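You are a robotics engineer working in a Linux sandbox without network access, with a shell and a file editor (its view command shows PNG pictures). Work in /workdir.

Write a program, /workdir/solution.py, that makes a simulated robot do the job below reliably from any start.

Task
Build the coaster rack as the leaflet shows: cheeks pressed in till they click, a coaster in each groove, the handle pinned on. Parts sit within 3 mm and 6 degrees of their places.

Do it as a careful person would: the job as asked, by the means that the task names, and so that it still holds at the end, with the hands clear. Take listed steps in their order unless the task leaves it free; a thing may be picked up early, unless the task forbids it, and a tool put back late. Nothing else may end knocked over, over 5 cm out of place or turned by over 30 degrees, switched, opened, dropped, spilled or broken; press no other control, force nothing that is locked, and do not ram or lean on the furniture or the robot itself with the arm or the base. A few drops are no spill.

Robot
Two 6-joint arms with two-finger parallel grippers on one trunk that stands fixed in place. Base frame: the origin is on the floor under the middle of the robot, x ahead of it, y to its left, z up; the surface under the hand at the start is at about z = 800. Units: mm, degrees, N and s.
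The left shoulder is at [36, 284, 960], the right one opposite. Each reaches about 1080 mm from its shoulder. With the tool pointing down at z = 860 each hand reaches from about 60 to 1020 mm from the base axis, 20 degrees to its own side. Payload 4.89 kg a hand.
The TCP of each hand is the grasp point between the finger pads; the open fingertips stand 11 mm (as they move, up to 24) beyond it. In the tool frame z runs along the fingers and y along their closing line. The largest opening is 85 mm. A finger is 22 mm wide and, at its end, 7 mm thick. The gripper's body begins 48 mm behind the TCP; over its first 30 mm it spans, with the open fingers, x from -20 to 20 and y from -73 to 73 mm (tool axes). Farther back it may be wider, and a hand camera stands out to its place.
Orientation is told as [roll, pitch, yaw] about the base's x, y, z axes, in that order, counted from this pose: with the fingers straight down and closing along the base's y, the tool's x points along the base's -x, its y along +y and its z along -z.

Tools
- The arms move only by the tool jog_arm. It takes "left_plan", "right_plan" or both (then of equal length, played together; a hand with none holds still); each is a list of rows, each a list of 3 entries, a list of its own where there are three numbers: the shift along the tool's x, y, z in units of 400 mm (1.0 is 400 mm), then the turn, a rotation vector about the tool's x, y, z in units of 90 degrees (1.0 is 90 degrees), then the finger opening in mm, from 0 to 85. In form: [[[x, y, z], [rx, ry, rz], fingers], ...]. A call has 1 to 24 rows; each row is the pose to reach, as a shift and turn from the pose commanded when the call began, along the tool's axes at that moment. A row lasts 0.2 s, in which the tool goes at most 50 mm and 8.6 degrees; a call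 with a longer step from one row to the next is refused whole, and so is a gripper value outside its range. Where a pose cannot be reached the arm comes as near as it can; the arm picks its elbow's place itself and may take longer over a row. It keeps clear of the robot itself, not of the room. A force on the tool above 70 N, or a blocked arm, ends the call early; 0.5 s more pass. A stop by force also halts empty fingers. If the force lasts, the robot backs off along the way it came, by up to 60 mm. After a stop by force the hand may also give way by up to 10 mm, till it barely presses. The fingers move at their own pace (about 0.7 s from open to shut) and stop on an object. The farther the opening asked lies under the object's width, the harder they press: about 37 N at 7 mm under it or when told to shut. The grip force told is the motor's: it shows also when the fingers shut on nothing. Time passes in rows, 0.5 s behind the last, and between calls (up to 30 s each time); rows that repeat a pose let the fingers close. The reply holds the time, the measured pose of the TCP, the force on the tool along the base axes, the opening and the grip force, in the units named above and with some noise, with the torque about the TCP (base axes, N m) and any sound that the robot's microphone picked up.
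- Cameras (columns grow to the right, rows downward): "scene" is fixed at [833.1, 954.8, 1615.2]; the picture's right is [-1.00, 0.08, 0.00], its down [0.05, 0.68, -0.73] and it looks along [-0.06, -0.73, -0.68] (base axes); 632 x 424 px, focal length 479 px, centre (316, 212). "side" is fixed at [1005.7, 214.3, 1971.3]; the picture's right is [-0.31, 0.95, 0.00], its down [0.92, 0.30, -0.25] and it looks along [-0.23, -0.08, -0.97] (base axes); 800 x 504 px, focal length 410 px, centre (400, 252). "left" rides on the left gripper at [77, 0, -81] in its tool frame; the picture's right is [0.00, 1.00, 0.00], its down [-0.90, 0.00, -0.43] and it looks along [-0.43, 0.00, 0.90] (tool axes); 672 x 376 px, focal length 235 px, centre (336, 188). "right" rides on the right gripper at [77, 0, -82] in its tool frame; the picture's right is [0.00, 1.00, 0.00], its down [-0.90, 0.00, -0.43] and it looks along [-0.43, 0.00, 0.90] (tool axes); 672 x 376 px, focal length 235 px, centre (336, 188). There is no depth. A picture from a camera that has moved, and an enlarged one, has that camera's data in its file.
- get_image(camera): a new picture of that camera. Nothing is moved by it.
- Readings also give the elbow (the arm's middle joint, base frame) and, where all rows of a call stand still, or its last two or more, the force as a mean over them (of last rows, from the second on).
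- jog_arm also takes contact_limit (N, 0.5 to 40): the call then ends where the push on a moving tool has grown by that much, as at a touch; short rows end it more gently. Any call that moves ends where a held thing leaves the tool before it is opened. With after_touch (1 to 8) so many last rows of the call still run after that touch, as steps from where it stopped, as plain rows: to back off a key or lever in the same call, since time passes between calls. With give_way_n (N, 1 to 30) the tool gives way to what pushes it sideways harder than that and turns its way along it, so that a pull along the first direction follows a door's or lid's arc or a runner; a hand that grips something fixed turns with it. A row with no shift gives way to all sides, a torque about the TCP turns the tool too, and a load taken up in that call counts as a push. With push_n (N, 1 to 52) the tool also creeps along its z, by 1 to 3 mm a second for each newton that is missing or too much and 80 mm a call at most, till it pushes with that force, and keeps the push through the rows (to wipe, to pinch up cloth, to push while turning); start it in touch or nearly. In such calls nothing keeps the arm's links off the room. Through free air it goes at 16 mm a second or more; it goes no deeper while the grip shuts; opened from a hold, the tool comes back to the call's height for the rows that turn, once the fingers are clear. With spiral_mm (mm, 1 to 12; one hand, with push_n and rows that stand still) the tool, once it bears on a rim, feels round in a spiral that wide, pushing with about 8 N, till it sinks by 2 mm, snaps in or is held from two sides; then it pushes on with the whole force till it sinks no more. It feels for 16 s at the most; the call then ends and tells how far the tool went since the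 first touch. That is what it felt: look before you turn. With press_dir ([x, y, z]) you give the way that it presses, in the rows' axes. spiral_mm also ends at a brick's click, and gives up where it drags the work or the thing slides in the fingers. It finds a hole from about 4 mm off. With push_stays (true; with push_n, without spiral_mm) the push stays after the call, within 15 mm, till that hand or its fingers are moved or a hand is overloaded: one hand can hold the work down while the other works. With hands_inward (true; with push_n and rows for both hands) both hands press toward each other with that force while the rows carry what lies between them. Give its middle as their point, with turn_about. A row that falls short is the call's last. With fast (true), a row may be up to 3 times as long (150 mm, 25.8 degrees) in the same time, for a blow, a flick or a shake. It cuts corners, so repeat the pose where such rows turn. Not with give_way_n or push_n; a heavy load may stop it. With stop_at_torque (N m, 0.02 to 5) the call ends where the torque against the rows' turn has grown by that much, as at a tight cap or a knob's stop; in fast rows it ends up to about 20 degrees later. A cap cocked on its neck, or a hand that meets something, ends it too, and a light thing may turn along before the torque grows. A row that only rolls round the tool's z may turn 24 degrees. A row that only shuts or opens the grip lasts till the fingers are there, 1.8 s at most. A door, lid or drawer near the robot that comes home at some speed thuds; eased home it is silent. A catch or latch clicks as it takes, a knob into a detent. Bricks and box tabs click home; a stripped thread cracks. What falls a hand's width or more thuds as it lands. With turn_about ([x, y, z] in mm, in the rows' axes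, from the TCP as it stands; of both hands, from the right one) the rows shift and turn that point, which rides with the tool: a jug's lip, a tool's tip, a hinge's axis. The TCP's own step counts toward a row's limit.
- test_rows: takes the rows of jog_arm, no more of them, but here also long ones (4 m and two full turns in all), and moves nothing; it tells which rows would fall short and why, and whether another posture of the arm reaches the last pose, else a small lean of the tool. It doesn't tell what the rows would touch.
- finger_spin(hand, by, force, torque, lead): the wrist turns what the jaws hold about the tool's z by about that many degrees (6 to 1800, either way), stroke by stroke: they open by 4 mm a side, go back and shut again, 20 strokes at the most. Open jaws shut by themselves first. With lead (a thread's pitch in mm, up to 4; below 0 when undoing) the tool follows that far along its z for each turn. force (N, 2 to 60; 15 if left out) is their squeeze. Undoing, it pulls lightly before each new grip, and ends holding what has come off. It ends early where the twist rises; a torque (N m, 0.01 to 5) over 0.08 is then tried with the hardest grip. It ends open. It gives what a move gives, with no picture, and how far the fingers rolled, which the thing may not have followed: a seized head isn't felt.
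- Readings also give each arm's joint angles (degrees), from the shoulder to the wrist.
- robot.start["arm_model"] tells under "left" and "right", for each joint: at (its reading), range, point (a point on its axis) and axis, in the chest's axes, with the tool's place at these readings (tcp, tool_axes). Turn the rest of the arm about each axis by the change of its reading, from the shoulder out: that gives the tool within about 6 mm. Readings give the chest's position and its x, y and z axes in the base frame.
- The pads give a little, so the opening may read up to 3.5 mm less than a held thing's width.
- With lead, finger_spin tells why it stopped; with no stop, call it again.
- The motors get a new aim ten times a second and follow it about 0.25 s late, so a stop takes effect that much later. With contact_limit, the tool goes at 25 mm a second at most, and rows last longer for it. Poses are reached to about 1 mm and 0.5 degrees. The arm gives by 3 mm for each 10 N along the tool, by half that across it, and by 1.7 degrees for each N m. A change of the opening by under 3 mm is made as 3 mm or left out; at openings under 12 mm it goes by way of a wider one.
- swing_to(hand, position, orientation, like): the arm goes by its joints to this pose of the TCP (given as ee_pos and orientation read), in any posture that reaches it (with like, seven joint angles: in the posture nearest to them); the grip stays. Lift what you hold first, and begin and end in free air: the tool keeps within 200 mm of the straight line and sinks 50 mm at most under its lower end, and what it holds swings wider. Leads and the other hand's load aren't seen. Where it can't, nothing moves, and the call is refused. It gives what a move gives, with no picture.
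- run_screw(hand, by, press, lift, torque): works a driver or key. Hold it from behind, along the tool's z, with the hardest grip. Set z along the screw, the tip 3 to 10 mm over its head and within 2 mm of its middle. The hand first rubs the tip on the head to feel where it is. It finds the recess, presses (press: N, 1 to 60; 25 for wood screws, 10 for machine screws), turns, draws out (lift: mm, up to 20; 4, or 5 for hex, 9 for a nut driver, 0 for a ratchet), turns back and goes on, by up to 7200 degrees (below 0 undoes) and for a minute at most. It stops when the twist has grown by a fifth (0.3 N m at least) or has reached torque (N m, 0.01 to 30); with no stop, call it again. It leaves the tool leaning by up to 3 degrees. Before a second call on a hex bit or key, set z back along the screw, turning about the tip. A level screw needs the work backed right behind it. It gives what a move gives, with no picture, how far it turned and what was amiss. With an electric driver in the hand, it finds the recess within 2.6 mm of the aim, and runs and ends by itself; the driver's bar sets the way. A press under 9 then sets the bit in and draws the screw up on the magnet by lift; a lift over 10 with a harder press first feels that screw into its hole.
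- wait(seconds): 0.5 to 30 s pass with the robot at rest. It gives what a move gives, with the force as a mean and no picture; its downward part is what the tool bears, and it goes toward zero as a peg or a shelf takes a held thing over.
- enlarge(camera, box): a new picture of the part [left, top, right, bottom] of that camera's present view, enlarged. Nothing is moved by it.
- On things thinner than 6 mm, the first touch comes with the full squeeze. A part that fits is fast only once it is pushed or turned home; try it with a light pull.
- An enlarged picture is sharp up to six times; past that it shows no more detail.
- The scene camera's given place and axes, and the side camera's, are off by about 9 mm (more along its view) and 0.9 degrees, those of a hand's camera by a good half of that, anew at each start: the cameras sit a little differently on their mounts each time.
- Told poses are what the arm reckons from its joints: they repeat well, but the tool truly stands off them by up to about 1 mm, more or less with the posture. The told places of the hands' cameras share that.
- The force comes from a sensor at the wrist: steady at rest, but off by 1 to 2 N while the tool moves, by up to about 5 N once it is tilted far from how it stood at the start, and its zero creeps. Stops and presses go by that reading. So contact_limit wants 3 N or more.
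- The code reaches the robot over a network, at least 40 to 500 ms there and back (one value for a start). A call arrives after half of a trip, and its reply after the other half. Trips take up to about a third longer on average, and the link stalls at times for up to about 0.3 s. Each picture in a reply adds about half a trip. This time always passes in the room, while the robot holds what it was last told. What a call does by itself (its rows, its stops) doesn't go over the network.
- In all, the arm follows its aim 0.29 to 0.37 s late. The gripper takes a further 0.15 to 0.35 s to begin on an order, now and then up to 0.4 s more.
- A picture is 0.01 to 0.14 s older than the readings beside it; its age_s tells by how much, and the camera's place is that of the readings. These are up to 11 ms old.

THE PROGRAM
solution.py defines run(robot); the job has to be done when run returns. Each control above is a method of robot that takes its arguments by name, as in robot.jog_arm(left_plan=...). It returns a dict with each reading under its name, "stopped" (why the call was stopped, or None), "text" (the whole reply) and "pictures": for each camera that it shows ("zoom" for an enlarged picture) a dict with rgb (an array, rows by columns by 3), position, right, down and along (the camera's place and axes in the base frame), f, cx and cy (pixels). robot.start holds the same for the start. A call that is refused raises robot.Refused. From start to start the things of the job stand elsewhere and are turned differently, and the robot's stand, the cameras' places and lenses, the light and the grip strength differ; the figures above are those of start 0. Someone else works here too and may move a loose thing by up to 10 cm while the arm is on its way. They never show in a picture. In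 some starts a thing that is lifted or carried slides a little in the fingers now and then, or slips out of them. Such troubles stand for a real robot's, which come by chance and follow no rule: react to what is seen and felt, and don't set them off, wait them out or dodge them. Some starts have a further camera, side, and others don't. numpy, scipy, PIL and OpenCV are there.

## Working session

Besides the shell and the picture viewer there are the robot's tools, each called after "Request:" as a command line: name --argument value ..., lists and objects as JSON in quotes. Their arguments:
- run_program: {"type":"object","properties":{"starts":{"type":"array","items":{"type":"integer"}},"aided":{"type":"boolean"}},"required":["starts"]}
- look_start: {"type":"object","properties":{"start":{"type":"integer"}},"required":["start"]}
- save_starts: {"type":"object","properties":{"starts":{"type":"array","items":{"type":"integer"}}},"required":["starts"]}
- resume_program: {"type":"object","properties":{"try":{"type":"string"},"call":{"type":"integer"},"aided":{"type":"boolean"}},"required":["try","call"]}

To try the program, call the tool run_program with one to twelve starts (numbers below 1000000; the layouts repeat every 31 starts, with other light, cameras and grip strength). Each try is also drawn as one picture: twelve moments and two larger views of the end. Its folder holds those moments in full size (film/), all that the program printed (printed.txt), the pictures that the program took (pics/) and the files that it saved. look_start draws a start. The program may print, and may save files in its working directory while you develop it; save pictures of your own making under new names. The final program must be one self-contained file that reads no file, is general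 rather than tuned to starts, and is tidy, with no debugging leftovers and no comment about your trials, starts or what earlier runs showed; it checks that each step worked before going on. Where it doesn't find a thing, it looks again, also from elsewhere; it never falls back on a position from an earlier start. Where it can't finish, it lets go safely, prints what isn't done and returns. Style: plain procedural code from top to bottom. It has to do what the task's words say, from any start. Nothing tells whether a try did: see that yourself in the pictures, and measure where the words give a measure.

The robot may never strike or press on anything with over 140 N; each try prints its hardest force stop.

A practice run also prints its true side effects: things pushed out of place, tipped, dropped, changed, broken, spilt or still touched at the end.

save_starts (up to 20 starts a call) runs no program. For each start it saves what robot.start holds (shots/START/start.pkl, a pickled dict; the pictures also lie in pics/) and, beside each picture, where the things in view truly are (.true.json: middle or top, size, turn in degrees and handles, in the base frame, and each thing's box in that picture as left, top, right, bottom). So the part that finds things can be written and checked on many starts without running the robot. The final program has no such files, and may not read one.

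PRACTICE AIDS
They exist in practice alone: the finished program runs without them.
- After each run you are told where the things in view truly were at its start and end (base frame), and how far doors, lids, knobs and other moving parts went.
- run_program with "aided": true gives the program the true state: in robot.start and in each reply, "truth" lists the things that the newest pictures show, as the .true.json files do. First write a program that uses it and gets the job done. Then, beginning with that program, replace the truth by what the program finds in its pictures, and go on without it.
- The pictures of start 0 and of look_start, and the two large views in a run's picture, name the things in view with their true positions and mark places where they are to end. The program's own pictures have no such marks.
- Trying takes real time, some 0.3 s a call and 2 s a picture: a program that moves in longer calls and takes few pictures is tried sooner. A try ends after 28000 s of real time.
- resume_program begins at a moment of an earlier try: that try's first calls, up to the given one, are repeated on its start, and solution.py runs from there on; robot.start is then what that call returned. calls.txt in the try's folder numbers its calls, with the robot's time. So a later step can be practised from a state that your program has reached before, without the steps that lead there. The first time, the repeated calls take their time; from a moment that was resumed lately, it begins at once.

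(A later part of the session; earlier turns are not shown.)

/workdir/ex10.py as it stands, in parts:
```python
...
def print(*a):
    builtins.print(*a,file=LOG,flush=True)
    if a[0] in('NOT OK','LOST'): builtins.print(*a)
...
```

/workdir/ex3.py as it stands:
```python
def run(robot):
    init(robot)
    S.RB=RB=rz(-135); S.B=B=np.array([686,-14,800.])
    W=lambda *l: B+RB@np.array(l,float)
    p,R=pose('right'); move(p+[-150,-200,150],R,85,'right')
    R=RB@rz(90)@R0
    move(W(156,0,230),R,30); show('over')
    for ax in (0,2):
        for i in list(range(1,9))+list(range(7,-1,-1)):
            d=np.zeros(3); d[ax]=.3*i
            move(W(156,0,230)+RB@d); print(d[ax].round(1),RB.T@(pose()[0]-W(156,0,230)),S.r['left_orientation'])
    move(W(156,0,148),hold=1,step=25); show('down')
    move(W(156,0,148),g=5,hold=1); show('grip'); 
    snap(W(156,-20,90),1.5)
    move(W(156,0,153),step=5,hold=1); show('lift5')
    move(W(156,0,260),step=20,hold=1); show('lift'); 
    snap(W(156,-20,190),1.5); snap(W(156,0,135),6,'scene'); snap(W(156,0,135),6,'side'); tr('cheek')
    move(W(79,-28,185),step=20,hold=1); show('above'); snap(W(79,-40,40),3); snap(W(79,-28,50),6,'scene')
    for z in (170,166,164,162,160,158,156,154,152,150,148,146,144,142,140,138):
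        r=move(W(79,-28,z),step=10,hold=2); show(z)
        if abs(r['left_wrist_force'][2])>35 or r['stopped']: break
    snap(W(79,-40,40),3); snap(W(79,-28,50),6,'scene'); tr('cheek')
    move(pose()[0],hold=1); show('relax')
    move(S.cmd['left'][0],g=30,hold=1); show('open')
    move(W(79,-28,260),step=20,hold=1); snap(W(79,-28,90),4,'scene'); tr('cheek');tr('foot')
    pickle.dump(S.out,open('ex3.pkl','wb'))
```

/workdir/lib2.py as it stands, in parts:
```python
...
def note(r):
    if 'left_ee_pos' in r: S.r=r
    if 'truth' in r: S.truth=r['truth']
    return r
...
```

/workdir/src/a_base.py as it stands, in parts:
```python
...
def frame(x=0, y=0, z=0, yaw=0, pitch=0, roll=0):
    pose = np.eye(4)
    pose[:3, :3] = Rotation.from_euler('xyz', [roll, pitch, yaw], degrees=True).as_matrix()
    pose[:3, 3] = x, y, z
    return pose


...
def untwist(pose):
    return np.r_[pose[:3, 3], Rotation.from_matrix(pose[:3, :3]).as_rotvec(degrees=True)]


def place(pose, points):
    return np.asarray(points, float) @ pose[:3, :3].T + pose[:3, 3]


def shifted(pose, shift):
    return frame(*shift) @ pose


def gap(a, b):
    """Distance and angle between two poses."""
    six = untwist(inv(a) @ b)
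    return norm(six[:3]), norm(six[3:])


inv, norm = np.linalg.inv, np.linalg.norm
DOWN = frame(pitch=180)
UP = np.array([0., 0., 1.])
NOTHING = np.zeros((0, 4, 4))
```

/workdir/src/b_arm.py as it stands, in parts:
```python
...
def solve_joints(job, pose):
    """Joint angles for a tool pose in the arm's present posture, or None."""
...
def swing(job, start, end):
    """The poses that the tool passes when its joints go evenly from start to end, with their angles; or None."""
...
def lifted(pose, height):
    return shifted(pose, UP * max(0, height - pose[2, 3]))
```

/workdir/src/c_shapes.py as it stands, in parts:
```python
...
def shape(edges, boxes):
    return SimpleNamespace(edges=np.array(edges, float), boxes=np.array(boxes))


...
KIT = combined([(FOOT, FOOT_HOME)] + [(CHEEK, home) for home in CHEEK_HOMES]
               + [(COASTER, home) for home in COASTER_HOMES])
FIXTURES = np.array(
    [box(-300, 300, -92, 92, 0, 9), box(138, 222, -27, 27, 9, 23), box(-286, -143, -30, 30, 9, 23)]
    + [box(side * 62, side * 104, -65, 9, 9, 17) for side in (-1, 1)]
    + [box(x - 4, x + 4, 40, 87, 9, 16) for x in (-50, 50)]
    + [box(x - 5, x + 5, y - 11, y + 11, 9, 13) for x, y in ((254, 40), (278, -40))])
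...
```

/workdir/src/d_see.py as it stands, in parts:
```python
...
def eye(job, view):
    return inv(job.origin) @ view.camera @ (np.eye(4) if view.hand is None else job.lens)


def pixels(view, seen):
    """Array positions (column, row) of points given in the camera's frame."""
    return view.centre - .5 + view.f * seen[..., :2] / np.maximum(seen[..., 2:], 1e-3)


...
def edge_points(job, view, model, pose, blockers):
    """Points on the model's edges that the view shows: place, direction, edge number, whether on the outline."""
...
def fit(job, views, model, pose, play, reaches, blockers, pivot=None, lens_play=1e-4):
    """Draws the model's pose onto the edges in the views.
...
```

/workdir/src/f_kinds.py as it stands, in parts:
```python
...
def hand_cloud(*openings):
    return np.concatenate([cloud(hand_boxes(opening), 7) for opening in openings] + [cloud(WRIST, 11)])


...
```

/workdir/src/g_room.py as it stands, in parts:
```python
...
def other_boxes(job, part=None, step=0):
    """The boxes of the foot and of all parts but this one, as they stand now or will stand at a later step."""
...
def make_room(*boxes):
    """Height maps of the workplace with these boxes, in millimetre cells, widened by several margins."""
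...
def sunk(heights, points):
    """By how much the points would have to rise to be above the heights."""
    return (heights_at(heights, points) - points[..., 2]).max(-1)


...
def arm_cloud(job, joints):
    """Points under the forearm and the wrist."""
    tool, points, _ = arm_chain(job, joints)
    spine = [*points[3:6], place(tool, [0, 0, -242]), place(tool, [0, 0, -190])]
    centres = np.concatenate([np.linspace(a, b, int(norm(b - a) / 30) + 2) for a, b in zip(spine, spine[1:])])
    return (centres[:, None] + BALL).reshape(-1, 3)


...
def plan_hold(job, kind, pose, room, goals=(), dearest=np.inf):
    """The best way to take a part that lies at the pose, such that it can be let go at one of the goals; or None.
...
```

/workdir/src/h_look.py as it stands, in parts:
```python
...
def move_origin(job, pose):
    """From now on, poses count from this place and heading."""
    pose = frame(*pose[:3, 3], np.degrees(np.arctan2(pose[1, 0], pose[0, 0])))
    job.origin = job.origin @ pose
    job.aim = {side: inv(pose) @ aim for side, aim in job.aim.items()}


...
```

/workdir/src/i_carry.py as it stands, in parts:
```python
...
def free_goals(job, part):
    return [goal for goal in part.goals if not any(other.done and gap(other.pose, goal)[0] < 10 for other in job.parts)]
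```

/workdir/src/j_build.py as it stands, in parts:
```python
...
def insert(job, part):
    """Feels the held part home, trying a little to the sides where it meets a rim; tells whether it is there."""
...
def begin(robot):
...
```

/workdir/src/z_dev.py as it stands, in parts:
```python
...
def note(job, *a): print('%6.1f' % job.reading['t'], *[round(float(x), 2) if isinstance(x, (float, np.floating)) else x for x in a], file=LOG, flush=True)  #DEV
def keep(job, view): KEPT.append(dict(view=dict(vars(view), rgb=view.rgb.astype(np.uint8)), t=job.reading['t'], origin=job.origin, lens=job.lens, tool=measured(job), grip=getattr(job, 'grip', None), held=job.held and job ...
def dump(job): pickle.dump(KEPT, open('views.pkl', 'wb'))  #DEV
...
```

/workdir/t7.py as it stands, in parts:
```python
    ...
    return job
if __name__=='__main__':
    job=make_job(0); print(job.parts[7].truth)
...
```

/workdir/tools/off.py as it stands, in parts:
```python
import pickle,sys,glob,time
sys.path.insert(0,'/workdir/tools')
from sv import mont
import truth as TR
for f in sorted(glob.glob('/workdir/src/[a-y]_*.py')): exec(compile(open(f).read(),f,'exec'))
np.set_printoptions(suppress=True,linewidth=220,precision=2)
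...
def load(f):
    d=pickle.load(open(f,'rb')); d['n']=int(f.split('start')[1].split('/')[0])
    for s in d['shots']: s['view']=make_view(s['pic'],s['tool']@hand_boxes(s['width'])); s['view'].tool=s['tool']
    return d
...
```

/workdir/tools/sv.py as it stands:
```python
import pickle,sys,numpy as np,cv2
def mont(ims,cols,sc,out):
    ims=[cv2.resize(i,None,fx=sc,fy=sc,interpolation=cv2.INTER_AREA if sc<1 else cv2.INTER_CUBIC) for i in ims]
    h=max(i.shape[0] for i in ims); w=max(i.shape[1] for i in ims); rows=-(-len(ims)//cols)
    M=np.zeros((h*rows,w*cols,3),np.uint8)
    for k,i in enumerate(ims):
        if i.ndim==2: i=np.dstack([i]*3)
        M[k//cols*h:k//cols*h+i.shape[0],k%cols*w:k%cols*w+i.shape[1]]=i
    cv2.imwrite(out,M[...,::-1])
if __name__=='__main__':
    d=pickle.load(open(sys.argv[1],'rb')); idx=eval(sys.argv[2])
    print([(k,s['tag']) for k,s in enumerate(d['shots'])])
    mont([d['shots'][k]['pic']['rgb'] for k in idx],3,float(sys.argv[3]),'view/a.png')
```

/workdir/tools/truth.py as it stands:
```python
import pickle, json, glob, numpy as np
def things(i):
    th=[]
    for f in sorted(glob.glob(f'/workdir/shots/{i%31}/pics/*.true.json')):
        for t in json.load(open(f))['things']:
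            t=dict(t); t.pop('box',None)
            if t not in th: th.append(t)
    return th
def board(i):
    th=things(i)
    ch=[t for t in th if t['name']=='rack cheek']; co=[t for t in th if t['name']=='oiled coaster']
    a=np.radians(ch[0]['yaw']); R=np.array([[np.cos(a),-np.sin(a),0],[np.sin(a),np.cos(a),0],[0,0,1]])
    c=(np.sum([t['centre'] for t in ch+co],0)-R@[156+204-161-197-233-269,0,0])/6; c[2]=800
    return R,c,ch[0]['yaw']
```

```bash
cd /workdir; grep -n '' runs/020_start11/log.txt | sed -n '17,42p' | sed 's/array//g; s/  */ /g' | cut -c1-200; sed -n '28,45p' runs/020_start10/calls.txt; python3 - <<'E'
import pickle,cv2,numpy as np
ims=[]
for st,ts in ((10,[80.3,85,88.6]),(11,None)):
    K=pickle.load(open(f'runs/020_start{st}/views.pkl','rb'))
    print(st,[round(k['t'],1) for k in K])
E
```

```text
17: 69.8 lined [ 0.4 0.5 0.2 -0.1 -0.2 0. ]
18: 72.3 stop stopped in row 9 : the force on the tool changed by as much [0.3, 0.1, 0.8]
19: 72.3 fed cheek (0, 0) short 1.5 [-0.8 -0. -1.5 0.3 0.2 0. ] [0.3, 0.1, 0.8]
20: 76.9 pressed snap [ 0.1 0.5 -1.3]
21: 80.2 rack [0.1 0.5 0.2] 0.85
22: 80.2 placed cheek [ 0.1 -1.4 0.1 -1.5 -0. -0. ] 0.67 @[-78.9 -29.4 90.1] y-0 t1 TRUE d[-1. -0.2 0.8] y-0 t0
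23: 80.2 plan cheek (0.2, ([ 0. , 0. , 60. , -127.3, 127.3, 0. ]), 26, 79.0)
24: 83.8 hover cheek [ 0.4 -0.1 0.2 -0.3 -0.3 -0.2] 0.85 @[204.4 -0.1 84.2] y-0 t0 TRUE d[-1.3 -1.5 0.8] y-0 t0
25: 90.2 took cheek 12.0 27.7 [-0.7 0.1 -0.1 0.1 0.2 0.2]
26: 90.2 way cheek [[204, -1, 105], [151, 0, 105], [115, -24, 111], [79, -28, 111]]
27: 97.8 stop stopped in row 2 : the force on the tool changed by as much [0.9, -1.0, 4.1]
28: 97.8 grip cheek [ 1.7 -1.5 -1.9 -1.7 1.8 0.2] 0.28 @[120. -22.1 109.3] y-0 t2 TRUE d[ 26.2 1.4 -18.4] y-0 t26
29: 97.8 slid? [-1.2 -2.2 -5. -0.3 19.8 0.1] 0.51
30: 97.8 way cheek [[121, -33, 113], [79, -28, 113], [79, -28, 111]]
31: 109.5 grip cheek [-1.1 0.2 0.9 -0.3 -0.4 0.2] 0.51 @[ 79.2 -26.6 112.7] y-0 t0 TRUE d[ 13.9 19. -26.7] y-5 t23
32: 109.5 slid? [ 1.9 0.2 5.7 -0.4 -3. 0.1] 0.57
33: 109.5 rack [-0.1 0.7 0.6] 0.82
34: 116.2 stop stopped in row 4 : the force on the tool changed by as much [-0.4, -1.9, 1.6]
35: 116.2 grip cheek [-1.8 0.1 0.9 -0.3 -0.5 0.2] 0.53 @[ 78.9 -25.2 109.8] y0 t0 TRUE d[ 14.2 18.6 -26.8] y-5 t23
36: 116.2 slid? [ 3.2 0.2 -2.9 -0.2 -3.8 0.2] 0.59
37: 116.2 way cheek [[79, -28, 111], [79, -28, 111]]
38: 123.8 grip cheek [-0.2 0.2 -0.6 -0.1 -1. 0.1] 0.56 @[ 79.1 -26.2 111.4] y-0 t1 TRUE d[ 14. 19.5 -27.5] y-5 t23
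39: 123.8 slid? [ 1.8 0.1 -1.9 -0.1 -2.4 0.1] 0.61
40: 123.8 rack [-0. 0.6 0.5] 0.82
41: 130.3 stop stopped in row 3 : the force on the tool changed by as much [-1.0, -1.4, 1.9]
42: 130.3 grip cheek [-0.5 -0. 0.5 -0. -0.8 0.1] 0.53 @[ 78.8 -25.8 109.6] y-0 t1 TRUE d[ 14.3 19.1 -26.6] y-5 t24
28 64.4 s jog_arm
29 66.3 s jog_arm
30 71.9 s jog_arm
31 77.2 s jog_arm
32 80.3 s jog_arm
33 80.8 s enlarge
34 82.7 s jog_arm
35 85.2 s jog_arm
36 85.7 s enlarge
37 88.6 s jog_arm
38 89.1 s enlarge
39 92.5 s jog_arm
40 93.0 s get_image
41 96.7 s jog_arm
42 97.2 s get_image
43 100.3 s jog_arm
44 100.8 s get_image
45 103.8 s jog_arm
10 [10.5, 14.7, 18.9, 22.4, 26.1, 32.6, 32.6, 38.7, 38.7, 45.1, 45.1, 56.2, 80.3, 85.2, 88.6, 92.5, 96.7, 100.3, 103.8, 109.0, 112.4, 116.5, 119.8, 125.7, 129.7, 133.9, 137.8, 142.3, 146.7, 150.4, 156.9, 160.4]
11 [8.6, 11.7, 14.9, 17.6, 20.2, 25.8, 25.8, 30.4, 30.4, 35.1, 35.1, 44.7, 68.0, 80.2, 83.8, 97.8, 109.5, 116.2, 123.8, 130.3, 137.5, 144.1, 151.7, 158.1, 165.6, 171.9, 179.2, 185.2, 192.2, 198.5, 205.2, 211.4, 219.0, 225.6, 232.7, 239.1, 245.5, 251.6]
```

```bash
cd /workdir; cat > tools/kv.py <<'E'
import pickle,cv2,numpy as np,sys
def views(run,st): return pickle.load(open(f'/workdir/runs/{run}_start{st}/views.pkl','rb'))
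def at(K,t): return min(K,key=lambda k:abs(k['t']-t))
def mont(ims,name,cols=2,w=640):
    ims=[cv2.resize(i,(w,int(w*i.shape[0]/i.shape[1])),interpolation=cv2.INTER_AREA) for i in ims]
    h=max(i.shape[0] for i in ims); ims=[np.pad(i,((0,h-i.shape[0]),(0,0),(0,0))) for i in ims]
    while len(ims)%cols: ims.append(0*ims[0])
    cv2.imwrite(f'/workdir/view/{name}.png',np.vstack([np.hstack(ims[i:i+cols]) for i in range(0,len(ims),cols)])[:,:,::-1])
if __name__=='__main__':
    ims=[]
    for a in sys.argv[1:]:
        run,st,ts=a.split(':'); K=views(run,st)
        for t in ts.split(','):
            im=at(K,float(t))['view']['rgb'].copy(); cv2.putText(im,f'{st} {t}',(5,18),0,.6,(255,0,255),2); ims.append(im)
    mont(ims,'kv')
E
python3 tools/kv.py 020:10:80.3,85.2,88.6,109 020:11:97.8,109.5
```

```text
(no output)
```

View /workdir/view/kv.png

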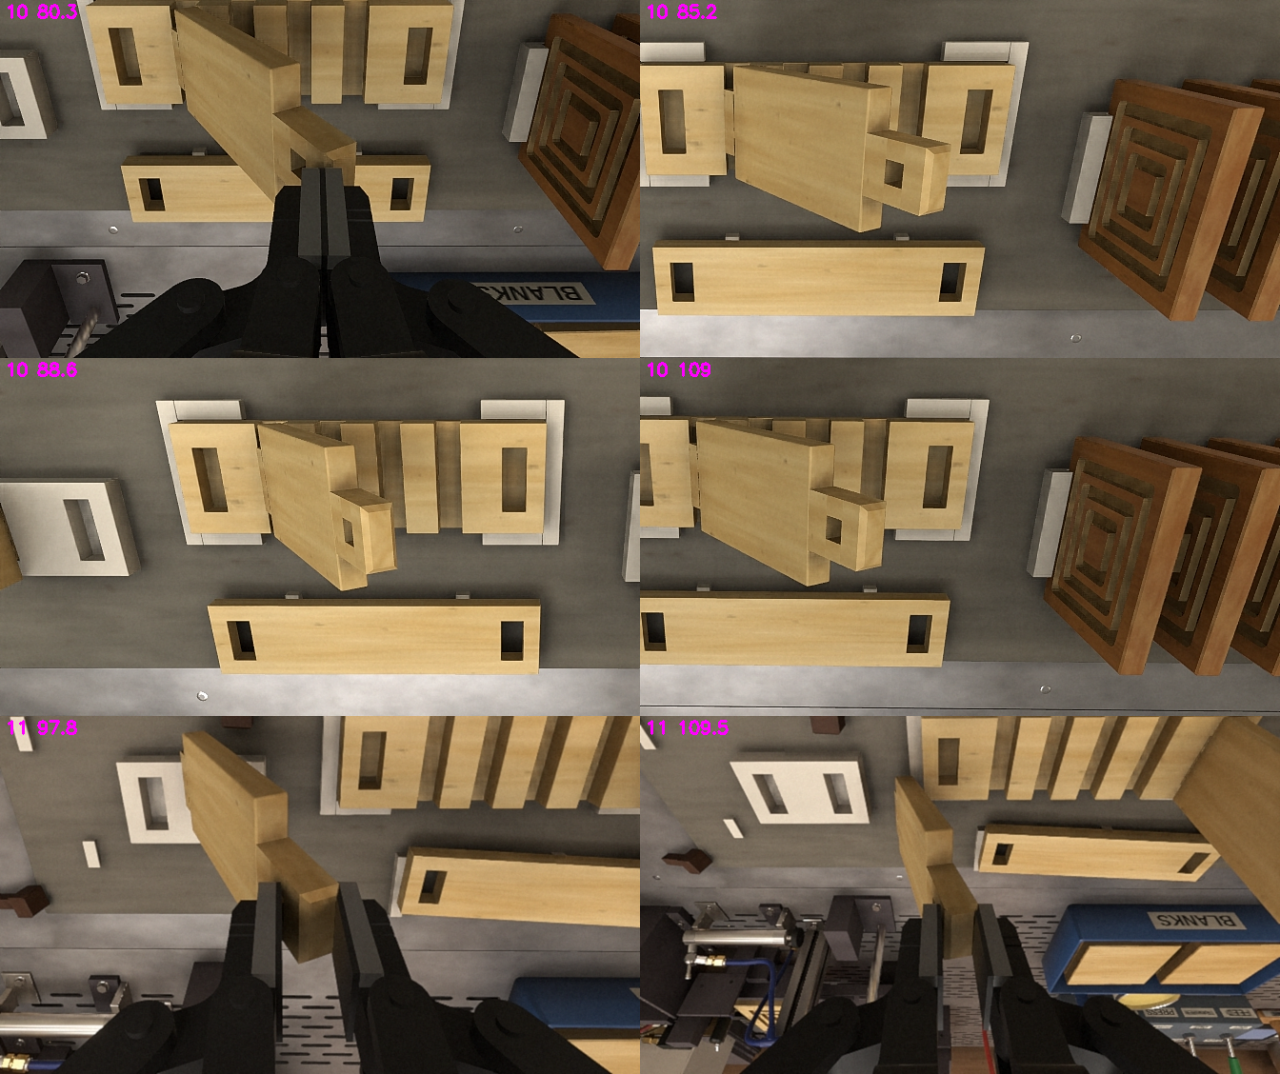

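```bash
cd /workdir; for s in 2 3 4 5 6 7 8 9 12; do echo "== $s"; ./L 020 $s | grep -a 'grip\|slid\|LOST\|MISSED\|stop\|aside\|fed\|took' | awk '/ grip /{g=$0; if ($0 ~ /\] 0\.[0-7]/) print; next} /fed/{ if ($0 !~ /\(0, 0\) short -?[01]\./) print; next} /took/{f=$5; next} /stop stopped/{next} {print} END{print "force",f}' | cut -c1-130 | head -${N:-22}; done
```

```text
== 2
 83.9 fed cheek (0, 0) short 10.7 [0.9 -0.6 -10.7 -0.1 0.3 0.1] [0.3, 0.1, 0.5]
 85.7 grip cheek [0.3 -0.1 -0.1 -0.1 1.3 0 ] 0.79 @[-78.6 -30.7 111.1] y0 t2 TRUE d[0.8 1.5 0.3] y0 t1
 89.8 fed cheek (1.3, 0) short 11.5 [-0.6 -0.2 -11.5 0.2 0.3 -0.2] [1.1, 0.8, 0.4]
 95.8 fed cheek (-1.3, 0) short 9.5 [-0.7 0 -9.5 0 -0.1 -0.1] [-0.3, 0.5, 0.6]
 101.9 fed cheek (0, 1.6) short 10.0 [0.3 -0.9 -10 -0.1 -0.2 -0.2] [1.1, 0.3, -0.4]
 107.9 fed cheek (0, -1.6) short 10.9 [0.1 0.4 -10.9 0.2 0.3 0 ] [-0.2, -0.5, 0.7]
 113.7 fed cheek (2.6, 0) short 11.5 [-0.1 -0.1 -11.5 -0.4 -0.1 0.2] [-0.2, 1.1, -0.7]
 119.9 fed cheek (-2.6, 0) short 9.6 [-0.4 -0.1 -9.6 0.4 0 -0.2] [0.8, 0.4, -0.8]
 125.8 fed cheek (0, 3.2) short 11.2 [0.2 0.1 -11.2 -0.2 0.3 0.3] [0.6, 0.1, 1.0]
 132.0 fed cheek (0, -3.2) short 11.0 [0.1 -0.3 -11 0.1 -0.1 0 ] [1.0, 0.7, 0.9]
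 141.4 fed cheek (0, 0) short 9.8 [0 0.4 -9.8 -0.1 -0.4 0.1] [0.7, 0.6, 0.3]
 147.2 fed cheek (1.3, 0) short 10.9 [-0.2 0 -10.9 -0.3 -0.2 0.1] [-0.1, -0.1, -0.3]
 154.1 fed cheek (-1.3, 0) short 0.9 [0.3 -0.5 -0.9 0 -0.1 -0.1] [0.3, -0.1, 0.0]
 186.2 grip cheek [0.7 0.5 0.3 0.1 1.3 0.1] 0.75 @[78.4 -30.7 110.5] y0 t2 TRUE d[0.7 1.4 -0.1] y0 t0
 186.2 slid? [-0.3 0.5 0.7 0 -0.3 0 ] 0.87
 223.2 aside handle [160 0 29 0 0 90]
 338.6 grip coaster [-0.2 1.4 0.4 -0.4 -0.1 0 ] 0.73 @[-45.9 -27.1 85.8] y0 t0 TRUE d[0.7 -0.7 0.6] y0 t0
 338.6 slid? [-0.3 1.5 0.4 -0.6 -0.1 -0.4] 0.83
force 22.9
== 3
 85.0 fed cheek (0, 0) short 9.2 [0.4 -0.2 -9.2 -0.2 -0.2 0.1] [0.1, 0.2, -0.4]
 90.6 fed cheek (1.3, 0) short 11.7 [0.1 -0.2 -11.7 0 -0.2 0.2] [0.8, -0.3, 0.4]
 96.2 fed cheek (-1.3, 0) short 11.1 [-0.1 0.6 -11.1 -0.1 0 -0.3] [0.4, -0.1, 0.4]
 102.3 fed cheek (0, 1.6) short 9.8 [0.6 -0.3 -9.8 0.1 -0.1 0.1] [0.7, -0.5, -0.6]
 108.3 fed cheek (0, -1.6) short 9.4 [-0.2 0.1 -9.4 0 -0.1 0 ] [1.1, 0.0, -0.8]
 114.0 fed cheek (2.6, 0) short 11.8 [0 0.7 -11.8 0.2 0.4 0.2] [-0.4, 0.3, 0.4]
 115.7 grip cheek [1.2 1.5 -1.8 -0.5 1.1 0.2] 0.56 @[-76.5 -31.3 112.4] y0 t2 TRUE d[3.6 4.4 -3.9] y0 t1
 115.7 slid? [-0.4 2.2 0.6 0.4 -0.2 0 ] 0.84
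 124.8 fed cheek (-2.6, 0) short 10.5 [0.1 -0.2 -10.5 -0.1 -0.1 -0.4] [0.6, -0.4, 0.8]
 130.5 fed cheek (0, 3.2) short 10.8 [-0.2 -0.3 -10.8 -0.1 0 0.1] [0.5, 0.0, 0.4]
 136.3 fed cheek (0, -3.2) short 10.8 [-0.1 -0.4 -10.8 0 -0.1 0.1] [-0.3, -0.6, 1.1]
 138.2 grip cheek [0.3 0 -0.8 0.3 0.8 0 ] 0.77 @[-78.1 -32.7 111.4] y0 t1 TRUE d[3.2 2.9 -1.9] y0 t0
 138.2 slid? [0.2 0 -1 0.2 -0.1 0 ] 0.85
 233.8 grip coaster [0.2 0.9 -0.7 0.5 -0.3 -0.2] 0.73 @[44 -28.3 87.2] y0 t1 TRUE d[3.1 3 -2.7] y0 t1
 233.8 slid? [-4.5 1.6 5.9 1.1 2 -0.1] 0.79
 279.6 grip coaster [0.5 0.8 -0.4 0.4 -0.2 -0.2] 0.67 @[-45.1 -28.2 87.1] y0 t1 TRUE d[2.2 4.3 -2.6] y0 t0
 279.6 slid? [-5.6 1.6 7.2 1 3.7 -0.3] 0.76
right_grip_force: 0.0
 374.4 grip coaster [-0.5 2 -0.3 0.4 0.1 0.3] 0.79 @[-16 17 86.3] y-1 t1 TRUE d[2.3 2.9 -0.8] y0 t1
right_grip_force: 0.1
 377.3 grip coaster [-0.4 2.1 0.1 0.5 0.1 0.3] 0.78 @[-16.1 17.1 87 ] y-1 t1 TRUE d[2.4 2.8 -0.5] y0 t1
right_grip_force: 0.1
== 4
 81.0 fed cheek (0, 0) short 9.8 [-0.1 0 -9.8 -0.3 0 0 ] [0.3, -0.1, -0.5]
 87.1 fed cheek (1.3, 0) short 9.5 [0 0 -9.5 -0.2 0 0 ] [0.8, 0.0, 0.6]
 94.0 fed cheek (-1.3, 0) short 1.4 [0.1 -0.2 -1.4 0.5 0.1 -0.1] [-0.2, -0.5, 1.4]
 162.2 aside handle [160 0 29 0 0 -90]
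force 37.8
== 5
 80.0 grip cheek [-0.2 0.1 -1.6 0.4 -0.1 -0.5] 0.62 @[-79 -28.2 112.8] y1 t0 TRUE d[-0.2 1.9 -12.1] y0 t0
 80.0 slid? [-3.2 -0.1 10.6 -0.2 0 -0.5] 0.81
 89.7 fed cheek (0, 0) short 9.1 [-0.3 0.7 -9.1 0.1 0.3 -0.1] [-0.4, -1.2, -0.8]
 91.5 grip cheek [0.5 0.1 -0.4 0.1 0 -0.2] 0.78 @[-80 -27.8 110.9] y0 t0 TRUE d[-0.3 -0.4 -0.2] y0 t0
 95.7 fed cheek (1.3, 0) short 9.8 [0.4 0.2 -9.8 -0.2 -0.4 0.2] [-0.3, -0.5, 1.8]
 102.0 fed cheek (-1.3, 0) short 9.4 [-0.4 -0.3 -9.4 0.2 -0.1 0 ] [-1.2, -0.8, 1.6]
 103.7 grip cheek [0.2 -0.1 -0.6 0.1 -0.1 0.1] 0.79 @[-79.9 -27.4 111.4] y0 t0 TRUE d[-0.3 -0.9 -0.7] y0 t0
 108.1 fed cheek (0, 1.6) short 9.6 [0 0 -9.7 0.3 0.2 -0.1] [-0.3, -0.3, 0.1]
 115.0 fed cheek (0, -1.6) short 0.9 [0 -0.2 -0.9 0.3 -0.3 0.3] [-0.2, -1.0, 1.8]
 139.7 grip cheek [0.6 -0.8 0.3 1.9 0.7 0.1] 0.55 @[199.9 -0.7 104.8] y0 t3 TRUE d[-0.2 1.4 -13.1] y0 t3
 139.7 slid? [-0.5 -0.7 12.8 1.6 -0.4 -0.2] 0.84
 194.3 aside handle [170 0 29 0 0 -90]
 314.0 grip coaster [-0.4 0.2 -0.3 0 1.4 0.1] 0.58 @[-21.1 35.1 88.3] y0 t1 TRUE d[-0.1 -10.4 -17.6] y0 t16
 314.0 slid? [-3.4 -0.2 -0.4 -0.7 16.9 -0.1] 0.81
 314.0 aside coaster [-120 50 56.5 0 0 90 ]
 328.7 grip coaster [-0.8 0 -1.1 1.1 0.1 -0.2] 0.59 @[-42.6 86.8 77 ] y0 t17 TRUE d[0.4 -7.1 -10.2] y-1 t17
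 328.7 slid? [5 0 12.3 2.2 8.3 0.1] 0.82
 328.7 aside coaster [-120 50 56.5 0 0 90 ]
 404.0 grip coaster [1.1 0.1 -0.9 0.1 -0.5 0.1] 0.74 @[-44.6 -29.3 88 ] y0 t0 TRUE d[-0.6 0 -1.3] y180 t0
 404.0 slid? [1.9 0.3 2.8 0.4 -2.4 0.2] 0.81
 578.7 grip handle [-1 0.3 2.4 0 -1.5 0.3] 0.71 @[0.9 -27 174.7] y0 t2 TRUE d[-1.1 -0.3 -2.9] y0 t0
 578.7 slid? [-0.9 0.5 5.3 -0.2 0.2 0.1] 0.9
== 6
 122.1 fed cheek (0, 0) short 2.1 [0.1 -0.1 -2.1 0.1 0 0 ] [0.4, 0.0, 1.5]
 153.4 aside handle [200 0 29 0 0 -90]
force 42.8
== 7
 68.5 grip cheek [-0.3 -0.4 -0.1 -0.4 0.1 0 ] 0.71 @[-79.3 -28.1 110.7] y0 t1 TRUE d[0.6 -0.9 -3.3] y0 t0
 68.5 slid? [-0.3 -0.2 3.8 -0.3 -0.4 0 ] 0.89
 72.7 fed cheek (0, 0) short 8.3 [0.3 -0.2 -8.3 0 -0.3 0.2] [0.0, -0.1, 1.2]
 74.4 grip cheek [0.1 0.2 -2.3 -0.4 1.4 -0.1] 0.59 @[-78.9 -29 112.7] y0 t1 TRUE d[0.2 -0.1 -9.2] y0 t0
 74.4 slid? [0 0.2 7.3 -0.3 0.2 0.1] 0.86
 78.6 fed cheek (1.3, 0) short 11.0 [0.4 -0.3 -11 0.2 0.1 -0.1] [0.0, 0.0, 0.8]
 84.5 fed cheek (-1.3, 0) short 1.3 [0.3 0 -1.3 0.3 0 0 ] [0.2, 0.1, 0.9]
 117.6 fed cheek (0, 0) short 8.9 [0.4 0.4 -8.9 0.2 -0.3 0.5] [0.3, 0.6, 0.8]
 123.1 fed cheek (1.3, 0) short 8.8 [0.2 0.6 -8.8 -0.2 0 0 ] [-0.1, -0.1, -0.4]
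 129.3 fed cheek (-1.3, 0) short 1.1 [-0.7 0.1 -1.1 0.2 0 -0.1] [-0.1, -0.4, 1.0]
 171.2 grip coaster [1.1 0.2 -1.8 0.4 0.1 0.2] 0.73 @[45.1 -29.1 87 ] y0 t0 TRUE d[0.6 1.5 -0.5] y0 t0
 171.2 slid? [-1.1 -0.3 -0.1 -0.4 -0.2 -0.2] 0.87
force 37.4
== 8
 158.8 fed coaster (0, 0) short 12.4 [-4.6 0.2 -11.5 0.1 -0.2 -0.2] [0.6, -0.2, -0.1]
 164.8 fed coaster (1.3, 0) short -0.0 [0.3 0.3 -0.1 0 -0.3 0.1] [0.5, 0.1, 0.7]
 200.5 grip coaster [1.2 0.3 -0.6 0.2 -0.1 -0.2] 0.7 @[-45.8 -29.7 87 ] y0 t0 TRUE d[0.5 2.1 0 ] y0 t0
 200.5 slid? [-0.7 0.7 0.9 0.9 -0.4 0.2] 0.81
force 35.4
== 9
 67.2 aside pin [240 -70 17.5 -7.9 0 179.8]
 166.6 fed cheek (0, 0) short 9.0 [-0.5 0.4 -9 0.3 0.2 -0.3] [-0.2, -0.1, -0.6]
 172.4 fed cheek (1.3, 0) short 10.8 [-0.1 -0.3 -10.8 -0.1 -0.2 0.1] [0.2, -0.3, 1.0]
 179.2 fed cheek (-1.3, 0) short 1.0 [-0.4 -0.7 -1 0.3 0.3 0.1] [-0.2, -0.1, 0.9]
force 24.1
== 12
 70.2 fed cheek (0, 0) short 9.0 [0 0.4 -9 0 0 0 ] [0.3, -0.4, -1.1]
 76.1 fed cheek (1.3, 0) short 0.9 [-0.5 0.1 -0.9 -0.1 0.1 -0.3] [0.4, -0.1, 1.0]
 105.6 grip cheek [0.4 0.3 0.2 -0.4 2.2 0 ] 0.76 @[78.6 -30.3 110.3] y0 t2 TRUE d[1.2 1.8 0.2] y0 t0
 105.6 slid? [-0.2 0.2 0.1 -0.1 -0.3 0.1] 0.9
 136.1 aside handle [160 0 29 0 0 90]
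 512.8 grip pin [-0.1 -0.2 -0.2 0.2 0.3 -0.5] 0.79 @[-127.3 -28.3 146.4] y1 t0 TRUE d[0.7 -0.1 0.1] y-179 t1
force 39.5
```

```bash
cd /workdir; cat tools/off.py | head -30; cat > tools/rj.py <<'E'
import glob,pickle,sys
sys.path.insert(0,'/workdir/tools')
exec(''.join(open(f).read() for f in sorted(glob.glob('/workdir/src/[a-y]_*.py'))))
from kv import views,at,mont
np.set_printoptions(suppress=True,linewidth=200,precision=1,legacy='1.25')
def note(job,*a): print('   ',*a)
def keep(*a): pass
def told(job,part,pose): return str(untwist(pose))
def vw(k): return SimpleNamespace(**dict(k['view'],rgb=k['view']['rgb'].astype(np.float32)))
def job_at(run,st,t,K=None):
    K=K or views(run,st); k=at(K,t)
    import os
    f=f'/workdir/runs/{run}_start{st}/start.pkl'
    start=pickle.load(open(f if os.path.exists(f) else f'/workdir/shots/{st%31}/start.pkl','rb'))
    job=begin(SimpleNamespace(start=start)); job.origin,job.lens=k['origin'],k['lens']
    T=job.origin@k['tool']; y,p,r=Rotation.from_matrix((T@inv(DOWN))[:3,:3]).as_euler('ZYX',degrees=True)
    job.reading=dict(start); job.reading.update({'left_joint angles':k['joints'],'left_ee_pos':T[:3,3],'left_orientation':[r,p,y]})
    job.aim['left']=k['tool']; job.grip=k['grip']
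    for p,pose,done in zip(job.parts,k['poses'],k['done']):
        p.pose,p.done=pose,done
        if done: p.goal=min(p.goals,key=lambda g:gap(g,pose)[0])
    job.held=None if k['held'] is None else job.parts[k['held']]
    job.k=k; job.K=K
    return job
def draw(job,view,model,pose,col=(255,0,255),blockers=NOTHING,im=None):
    im=view.rgb.astype(np.uint8).copy() if im is None else im
    pts=edge_points(job,view,model,pose,blockers)[0]
    for u,v in pixels(view,place(inv(eye(job,view))@pose,pts)): cv2.circle(im,(int(round(u*16)),int(round(v*16))),16,col,-1,cv2.LINE_AA,4)
    return im
E
cat > t11.py <<'E'
exec(open('tools/rj.py').read())
for st,step in ((2,8),(4,4),(7,6),(9,6)):
    job=job_at('020',st,1e4); part=job.parts[step]; job.opening['left']=26
    room=make_room(other_boxes(job,part))
    plan=plan_hold(job,part.kind,part.pose,room,free_goals(job,part) if st!=9 else ())
    pose=shifted(plan.tool @ frame(z=-25), UP * 30); start=job.aim['left']; room=make_room(other_boxes(job))
    print(st,untwist(start),untwist(pose)); hand=hand_cloud(26,plan.opening); height=200
    for _ in range(4):
        way=swing(job,lifted(start,height),lifted(pose,height))
        if way is None: print('none',height,solve_joints(job,lifted(start,height)),solve_joints(job,lifted(pose,height))); break
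        l=[(round(sunk(room[12],place(tool,hand))),round(sunk(room[12],arm_cloud(job,j)))) for tool,j in zip(*way)]
        lack=np.max(l); print(height,l)
        height = max(height, min(start[2, 3], pose[2, 3])) + lack + 18
E
python3 t11.py; head -12 runs/020_start3/log.txt | cut -c1-150; grep -n -a -B3 -m1 "short" runs/020_start3/log.txt | cut -c1-50;  grep -a -B6 -m1 " short [a-z_]*:" runs/020_start3/log.txt | cut -c1-200
```

```text
import pickle,sys,glob,time
sys.path.insert(0,'/workdir/tools')
from sv import mont
import truth as TR
for f in sorted(glob.glob('/workdir/src/[a-y]_*.py')): exec(compile(open(f).read(),f,'exec'))
np.set_printoptions(suppress=True,linewidth=220,precision=2)
SURVEYS=sorted(glob.glob('/workdir/runs/01[45]_start*/survey.pkl'))
def load(f):
    d=pickle.load(open(f,'rb')); d['n']=int(f.split('start')[1].split('/')[0])
    for s in d['shots']: s['view']=make_view(s['pic'],s['tool']@hand_boxes(s['width'])); s['view'].tool=s['tool']
    return d
def tagged(d,*tags): return [s['view'] for s in d['shots'] if s['tag'] in tags]
def draw(job,view,model,pose,blockers=np.zeros((0,4,4)),k=1,im=None,col=(255,0,255)):
    if im is None: im=cv2.resize(np.clip(view.rgb,0,255).astype(np.uint8),None,fx=k,fy=k,interpolation=cv2.INTER_CUBIC)
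    p=edge_points(job,view,model,pose,blockers)[0]
    for u in pixels(view,place(inv(eye(job,view))@pose,p)): cv2.circle(im,tuple((((u+.5)*k-.5)*8).astype(int)),7,col,-1,cv2.LINE_AA,3)
    return im
def note(job,*a): pass
2 [ 230.9   48.8  221.1 -122.3  122.3   10.6] [291.3  68.2  94.2 -37.6 175.6   0.1]
none 200 [45.8 48.7  0.  41.  99.5 90.3  0.8] None
4 [-283.5  -50.9  239.2 -116.5  116.3   20.5] [-233.3    0.9  152.   127.2 -127.3    0.1]
none 200 [ -4.6  46.    0.   45.8 105.1  74.9 -47.8] None
7 [ -43.6   68.   221.2 -122.3  122.2   10.7] [ 41.3  97.5  96.5 -32.6 177.    0. ]
none 200 [ 26.9  52.4   0.   34.2  95.9  87.2 -17.8] None
9 [ -49.7   48.1  221.3 -122.1  122.2   10.7] [   0.2   64.    96.6    0.1 -179.9    0. ]
none 200 [ 19.6  53.    0.   33.1  95.1  85.8 -25.1] None
   4.9 guesses [(array([398., 396., -90.]), 0.61), (array([ 950., -420.,  150.]), 0.29), (array([390., 404., -90.]), 0.83), (array([1086., -172.,  170
   8.6 kit [-24.  -3.   0.   0.   0.   0.] 0.89
  39.5 calibrated [-0.2  6.1  1.4  0.   0.   0.2] 0.79 [ 2.1  2.5  7.7 -0.6 -0.2 -0.1] 10
  39.5 calibrated [ 0.  -0.   0.1  0.   0.   0. ] 0.79 [ 2.1  2.5  7.5 -0.6 -0.2 -0.1] 10
  39.5 colours handle [(array([-198.,  107.,    6.]), 0.9), (array([-228.,  105.,    6.]), 0.64)]
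  39.5 colours pin [(array([262., 107., -12.]), 0.84), (array([204.,  69., 108.]), 0.75)]
  39.5 colours pin [(array([204.,  69., 108.]), 0.75), (array([192.,  97., -78.]), 0.53)]
  39.5 hemmed? handle 2 99 99
  39.5 hemmed? pin 2 3.8 3.8
  39.5 hemmed? pin 2 6.5 0.8
  39.5 plan cheek (0.4, array([   0. ,    0. ,   60. , -127.3,  127.3,    0. ]), 26, -79.0)
  53.4 hover cheek [-0.2 -0.3  0.1 -0.   0.1  0. ] 0.88 @[155.8  -0.3  84.1] y0 t0 TRUE d[ 3.4  1.6 -1.6] y-0 t0
16-  80.7 rack [ 0.1 -0.1 -0.3] 0.92
17-  83.0 lined [-0.8 -0.2 -0.1  0.1 -0.3  0.1]
18-  85.0 stop stopped in row 6 : the force on the
19:  85.0 fed cheek (0, 0) short 9.2 [ 0.4 -0.2 -9
 338.8 rack [0.4 0.  0.2] 0.85
 338.8 placed coaster [ 0.2  0.9  0.3 -0.   0.1  0. ] 0.88 @[ 15.2 -27.1  64.8] y0 t0 TRUE d[ 3.9  1.9 -2.3] y-0 t0
 338.8 plan coaster (15.2, array([  -0. ,  -47.9,   50.9, -112.2,  112.2,   26.9]), 20, -15.0)
 344.6 hover coaster [ 1.3  0.1 -1.2 -0.2 -0.2 -0.1] 0.92 @[-267.7    0.1   58.3] y-0 t0 TRUE d[ 1.9  2.9 -0.8] y-0 t0
 351.8 took coaster 12.0 23.9 [ 0.6 -0.1 -0.  -0.1  0.   0.1]
 351.8 way coaster [[-268, 1, 81], [-215, 28, 83], [-167, 76, 83], [-119, 96, 83], [-71, 96, 81], [-23, 84, 75], [-15, 36, 86], [-15, -12, 87], [-15, -28, 86]]
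 374.4 short r_width: 85.2
```

```bash
cd /workdir; for s in 1 2 3 4 5 6 7 8 9 10 11 12; do grep -a calibrated runs/020_start$s/log.txt | tail -1 | cut -c18-100 | tr '\n' ' '; grep -a -m1 "hover cheek" runs/020_start$s/log.txt | sed 's/.*TRUE//'; done; cat > t12.py <<'E'
exec(open('tools/rj.py').read())
job=job_at('020',3,53); V=[vw(k) for k in job.K[1:11]]
for v in V: print(untwist(eye(job,v))[:3], round(v.f), round(fit(job,[v],KIT,np.eye(4),[1e-3]*6,(1,),FIXTURES)[1],2))
mont([draw(job,v,KIT,np.eye(4),blockers=FIXTURES) for v in (V[5],V[7],V[9],V[1])],'a')
E
python3 t12.py
```

```text
 [ 0. -0. -0. -0. -0.  0.] 0.86 [-0.3  2.6  6.4  0.3 -0.1  0.2] 10  d[-0.3  1.3  0.2] y0 t0
 [-0. -0. -0. -0. -0.  0.] 0.84 [ 4.4 -1.6  8.5 -0.   1.1 -0.6] 10  d[0.6 0.  0.2] y-0 t0
 [ 0.  -0.   0.1  0.   0.   0. ] 0.79 [ 2.1  2.5  7.5 -0.6 -0.2 -0.1] 10  d[ 3.4  1.6 -1.6] y-0 t0
 [-0.  0. -0. -0. -0. -0.] 0.87 [-5.9 -8.7 -1.4  0.3  0.2  0.1] 10  d[ 0.  -0.6  1. ] y0 t0
 [ 0. -0. -0. -0.  0. -0.] 0.85 [-4.8  0.1  0.7 -0.2 -0.1  0.5] 10  d[-0.4 -0.  -0.3] y-0 t0
 [ 0.  0. -0. -0. -0. -0.] 0.86 [-5.   1.1 -0.5  0.1 -0.3  0.4] 10  d[-1.1  0.1  0.6] y-0 t0
 [ 0.  0. -0.  0.  0. -0.] 0.81 [ 1.2 -0.8  3.9 -0.1 -0.3  0.1] 10  d[ 0.  -0.3  0.3] y0 t0
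 [ 0. -0.  0.  0.  0. -0.] 0.87 [-2.   1.   6.9 -0.   0.2 -0.5] 10  d[0.8 0.8 0.9] y0 t0
 [ 0.  0. -0. -0. -0. -0.] 0.83 [-0.8 -2.1 -4.1 -0.1  0.1  0.2] 10  d[-0.8 -0.7  1.1] y0 t0
 [-0.  -0.   0.   0.  -0.1  0. ] 0.87 [-2.4 -1.5 -5.9  0.1 -0.2 -0.1] 10  d[0.8 0.1 0.3] y0 t0
 [ 0. -0. -0.  0.  0. -0.] 0.83 [-8.1 -2.6  4.5 -0.1 -0.3  0.3] 10  d[-1.1 -1.3  0.9] y-0 t0
 [ 0. -0. -0.  0. -0. -0.] 0.84 [ 0.5  0.8 -1.5  0.1  0.1 -0.1] 10  d[-0.1 -0.1  0.6] y-0 t0
[-172.7  -53.4  350.6] 235 0.73
[ 37.5 -54.8 350.2] 235 0.86
[178.2 -55.1 349.9] 235 0.82
[317.  -56.2 350.3] 235 0.81
[151.3 -37.6 279.8] 235 0.66
[151.4 -37.6 279.8] 474 0.64
[ -2.2 -65.  310.4] 235 0.87
[ -2.2 -65.  310.4] 631 0.86
[-152.1  -32.4  279. ] 235 0.71
[-152.1  -32.4  279. ] 474 0.69
```

View /workdir/view/a.png

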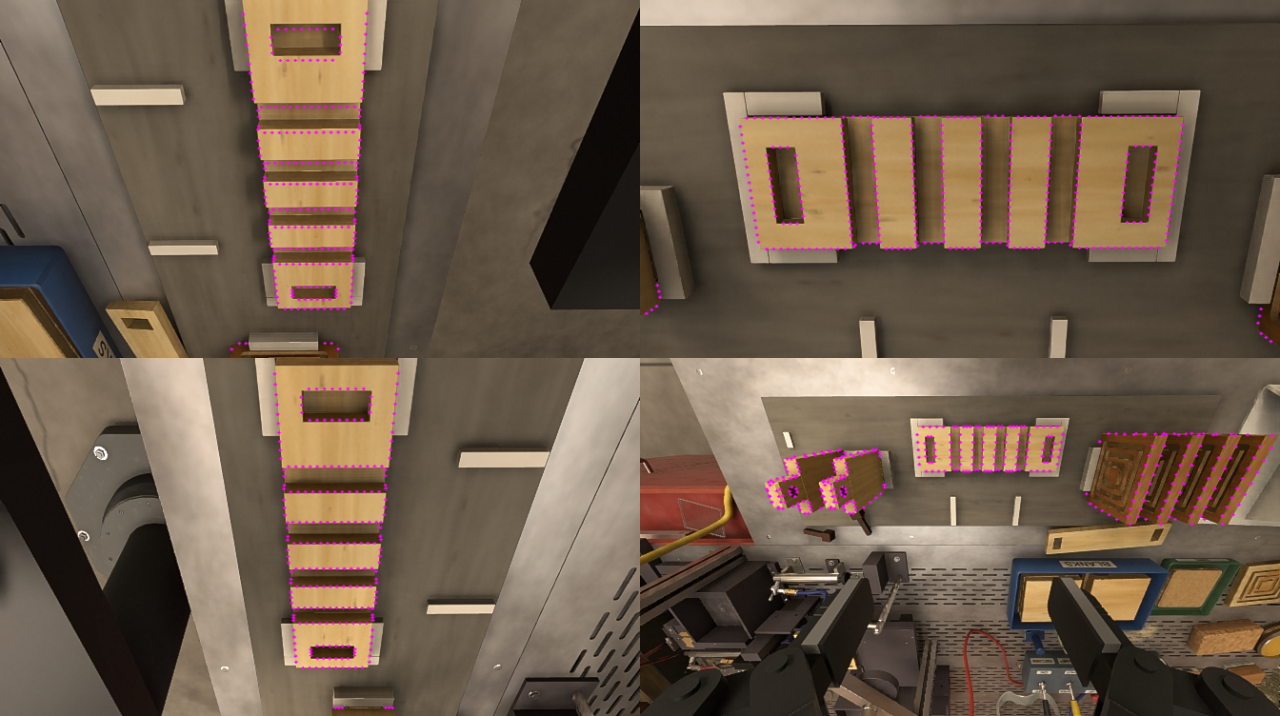

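```bash
cd /workdir; cat > t12.py <<'E'
exec(open('tools/rj.py').read())
import time
def calib(job,views):
    starts = [frame(x, y, z) for x, y in ((0, 0), (6, 6), (-6, -6), (6, -6), (-6, 6)) for z in (0, -6, 6)]
    out=[]
    for play, reaches in (([12, 12, 3, .03, .03, 2], (14, 10, 8, 6, 4, 3, 2, 1.5)), ([6, 6, 6, .03, .03, 1], (6, 6, 4, 3, 2, 1.5, 1, 1))):
        lens=job.lens
        res=[]
        for s in starts:
            job.lens=lens
            pose,sup=fit(job,views,KIT,s,play,reaches,FIXTURES,None,np.array([5, 5, 5, .7, .7, .7])); res.append((sup,pose,job.lens))
        out.append(' '.join('%d'%(100*r[0]) for r in res))
        sup,pose,job.lens=max(res,key=lambda r:r[0]); move_origin(job,pose)
    return out
for st in (3,7,11,9):
    job=job_at('020',st,20); V=[vw(k) for k in job.K[1:11]]; t=time.time()
    o=calib(job,V); k=job.K[11]
    th=[t for t in k['truth'] if t['name']=='rack cheek']
    print(st,o,untwist(job.lens),[place(inv(job.origin),t['centre']) for t in th],time.time()-t)
E
python3 t12.py
```

```text
3 ['78 78 78 78 78 78 78 78 78 78 78 78 78 78 78', '79 79 79 79 79 79 79 79 79 79 79 79 79 79 79'] [ 2.1  2.7  7.  -0.6 -0.2 -0.1] [array([159.2,   1.3,  81.9]), array([207.2,   1.1,  81.9])] 14.183675527572632
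7 ['81 80 81 81 81 81 81 81 81 81 81 81 81 81 81', '80 80 80 80 80 80 80 80 80 80 80 80 80 80 80'] [ 1.2 -0.8  3.9 -0.1 -0.3  0.1] [array([156. ,  -0.7,  84.5]), array([204.1,  -0.7,  84.5])] 14.566439390182495
11 ['82 82 82 37 82 82 82 82 82 82 82 82 42 82 82', '82 82 82 82 82 82 82 82 82 82 82 82 82 82 82'] [-8.1 -2.6  4.5 -0.1 -0.3  0.3] [array([155.1,  -1.6,  85. ]), array([203.1,  -1.6,  85. ])] 14.016447067260742
9 ['83 83 83 83 83 83 83 83 83 83 83 83 83 83 83', '83 83 83 83 83 83 83 83 83 83 83 83 83 83 83'] [-0.8 -2.1 -4.1 -0.1  0.1  0.2] [array([155.2,  -1.1,  85.1]), array([203.3,  -1.1,  85.1])] 14.06375002861023
```

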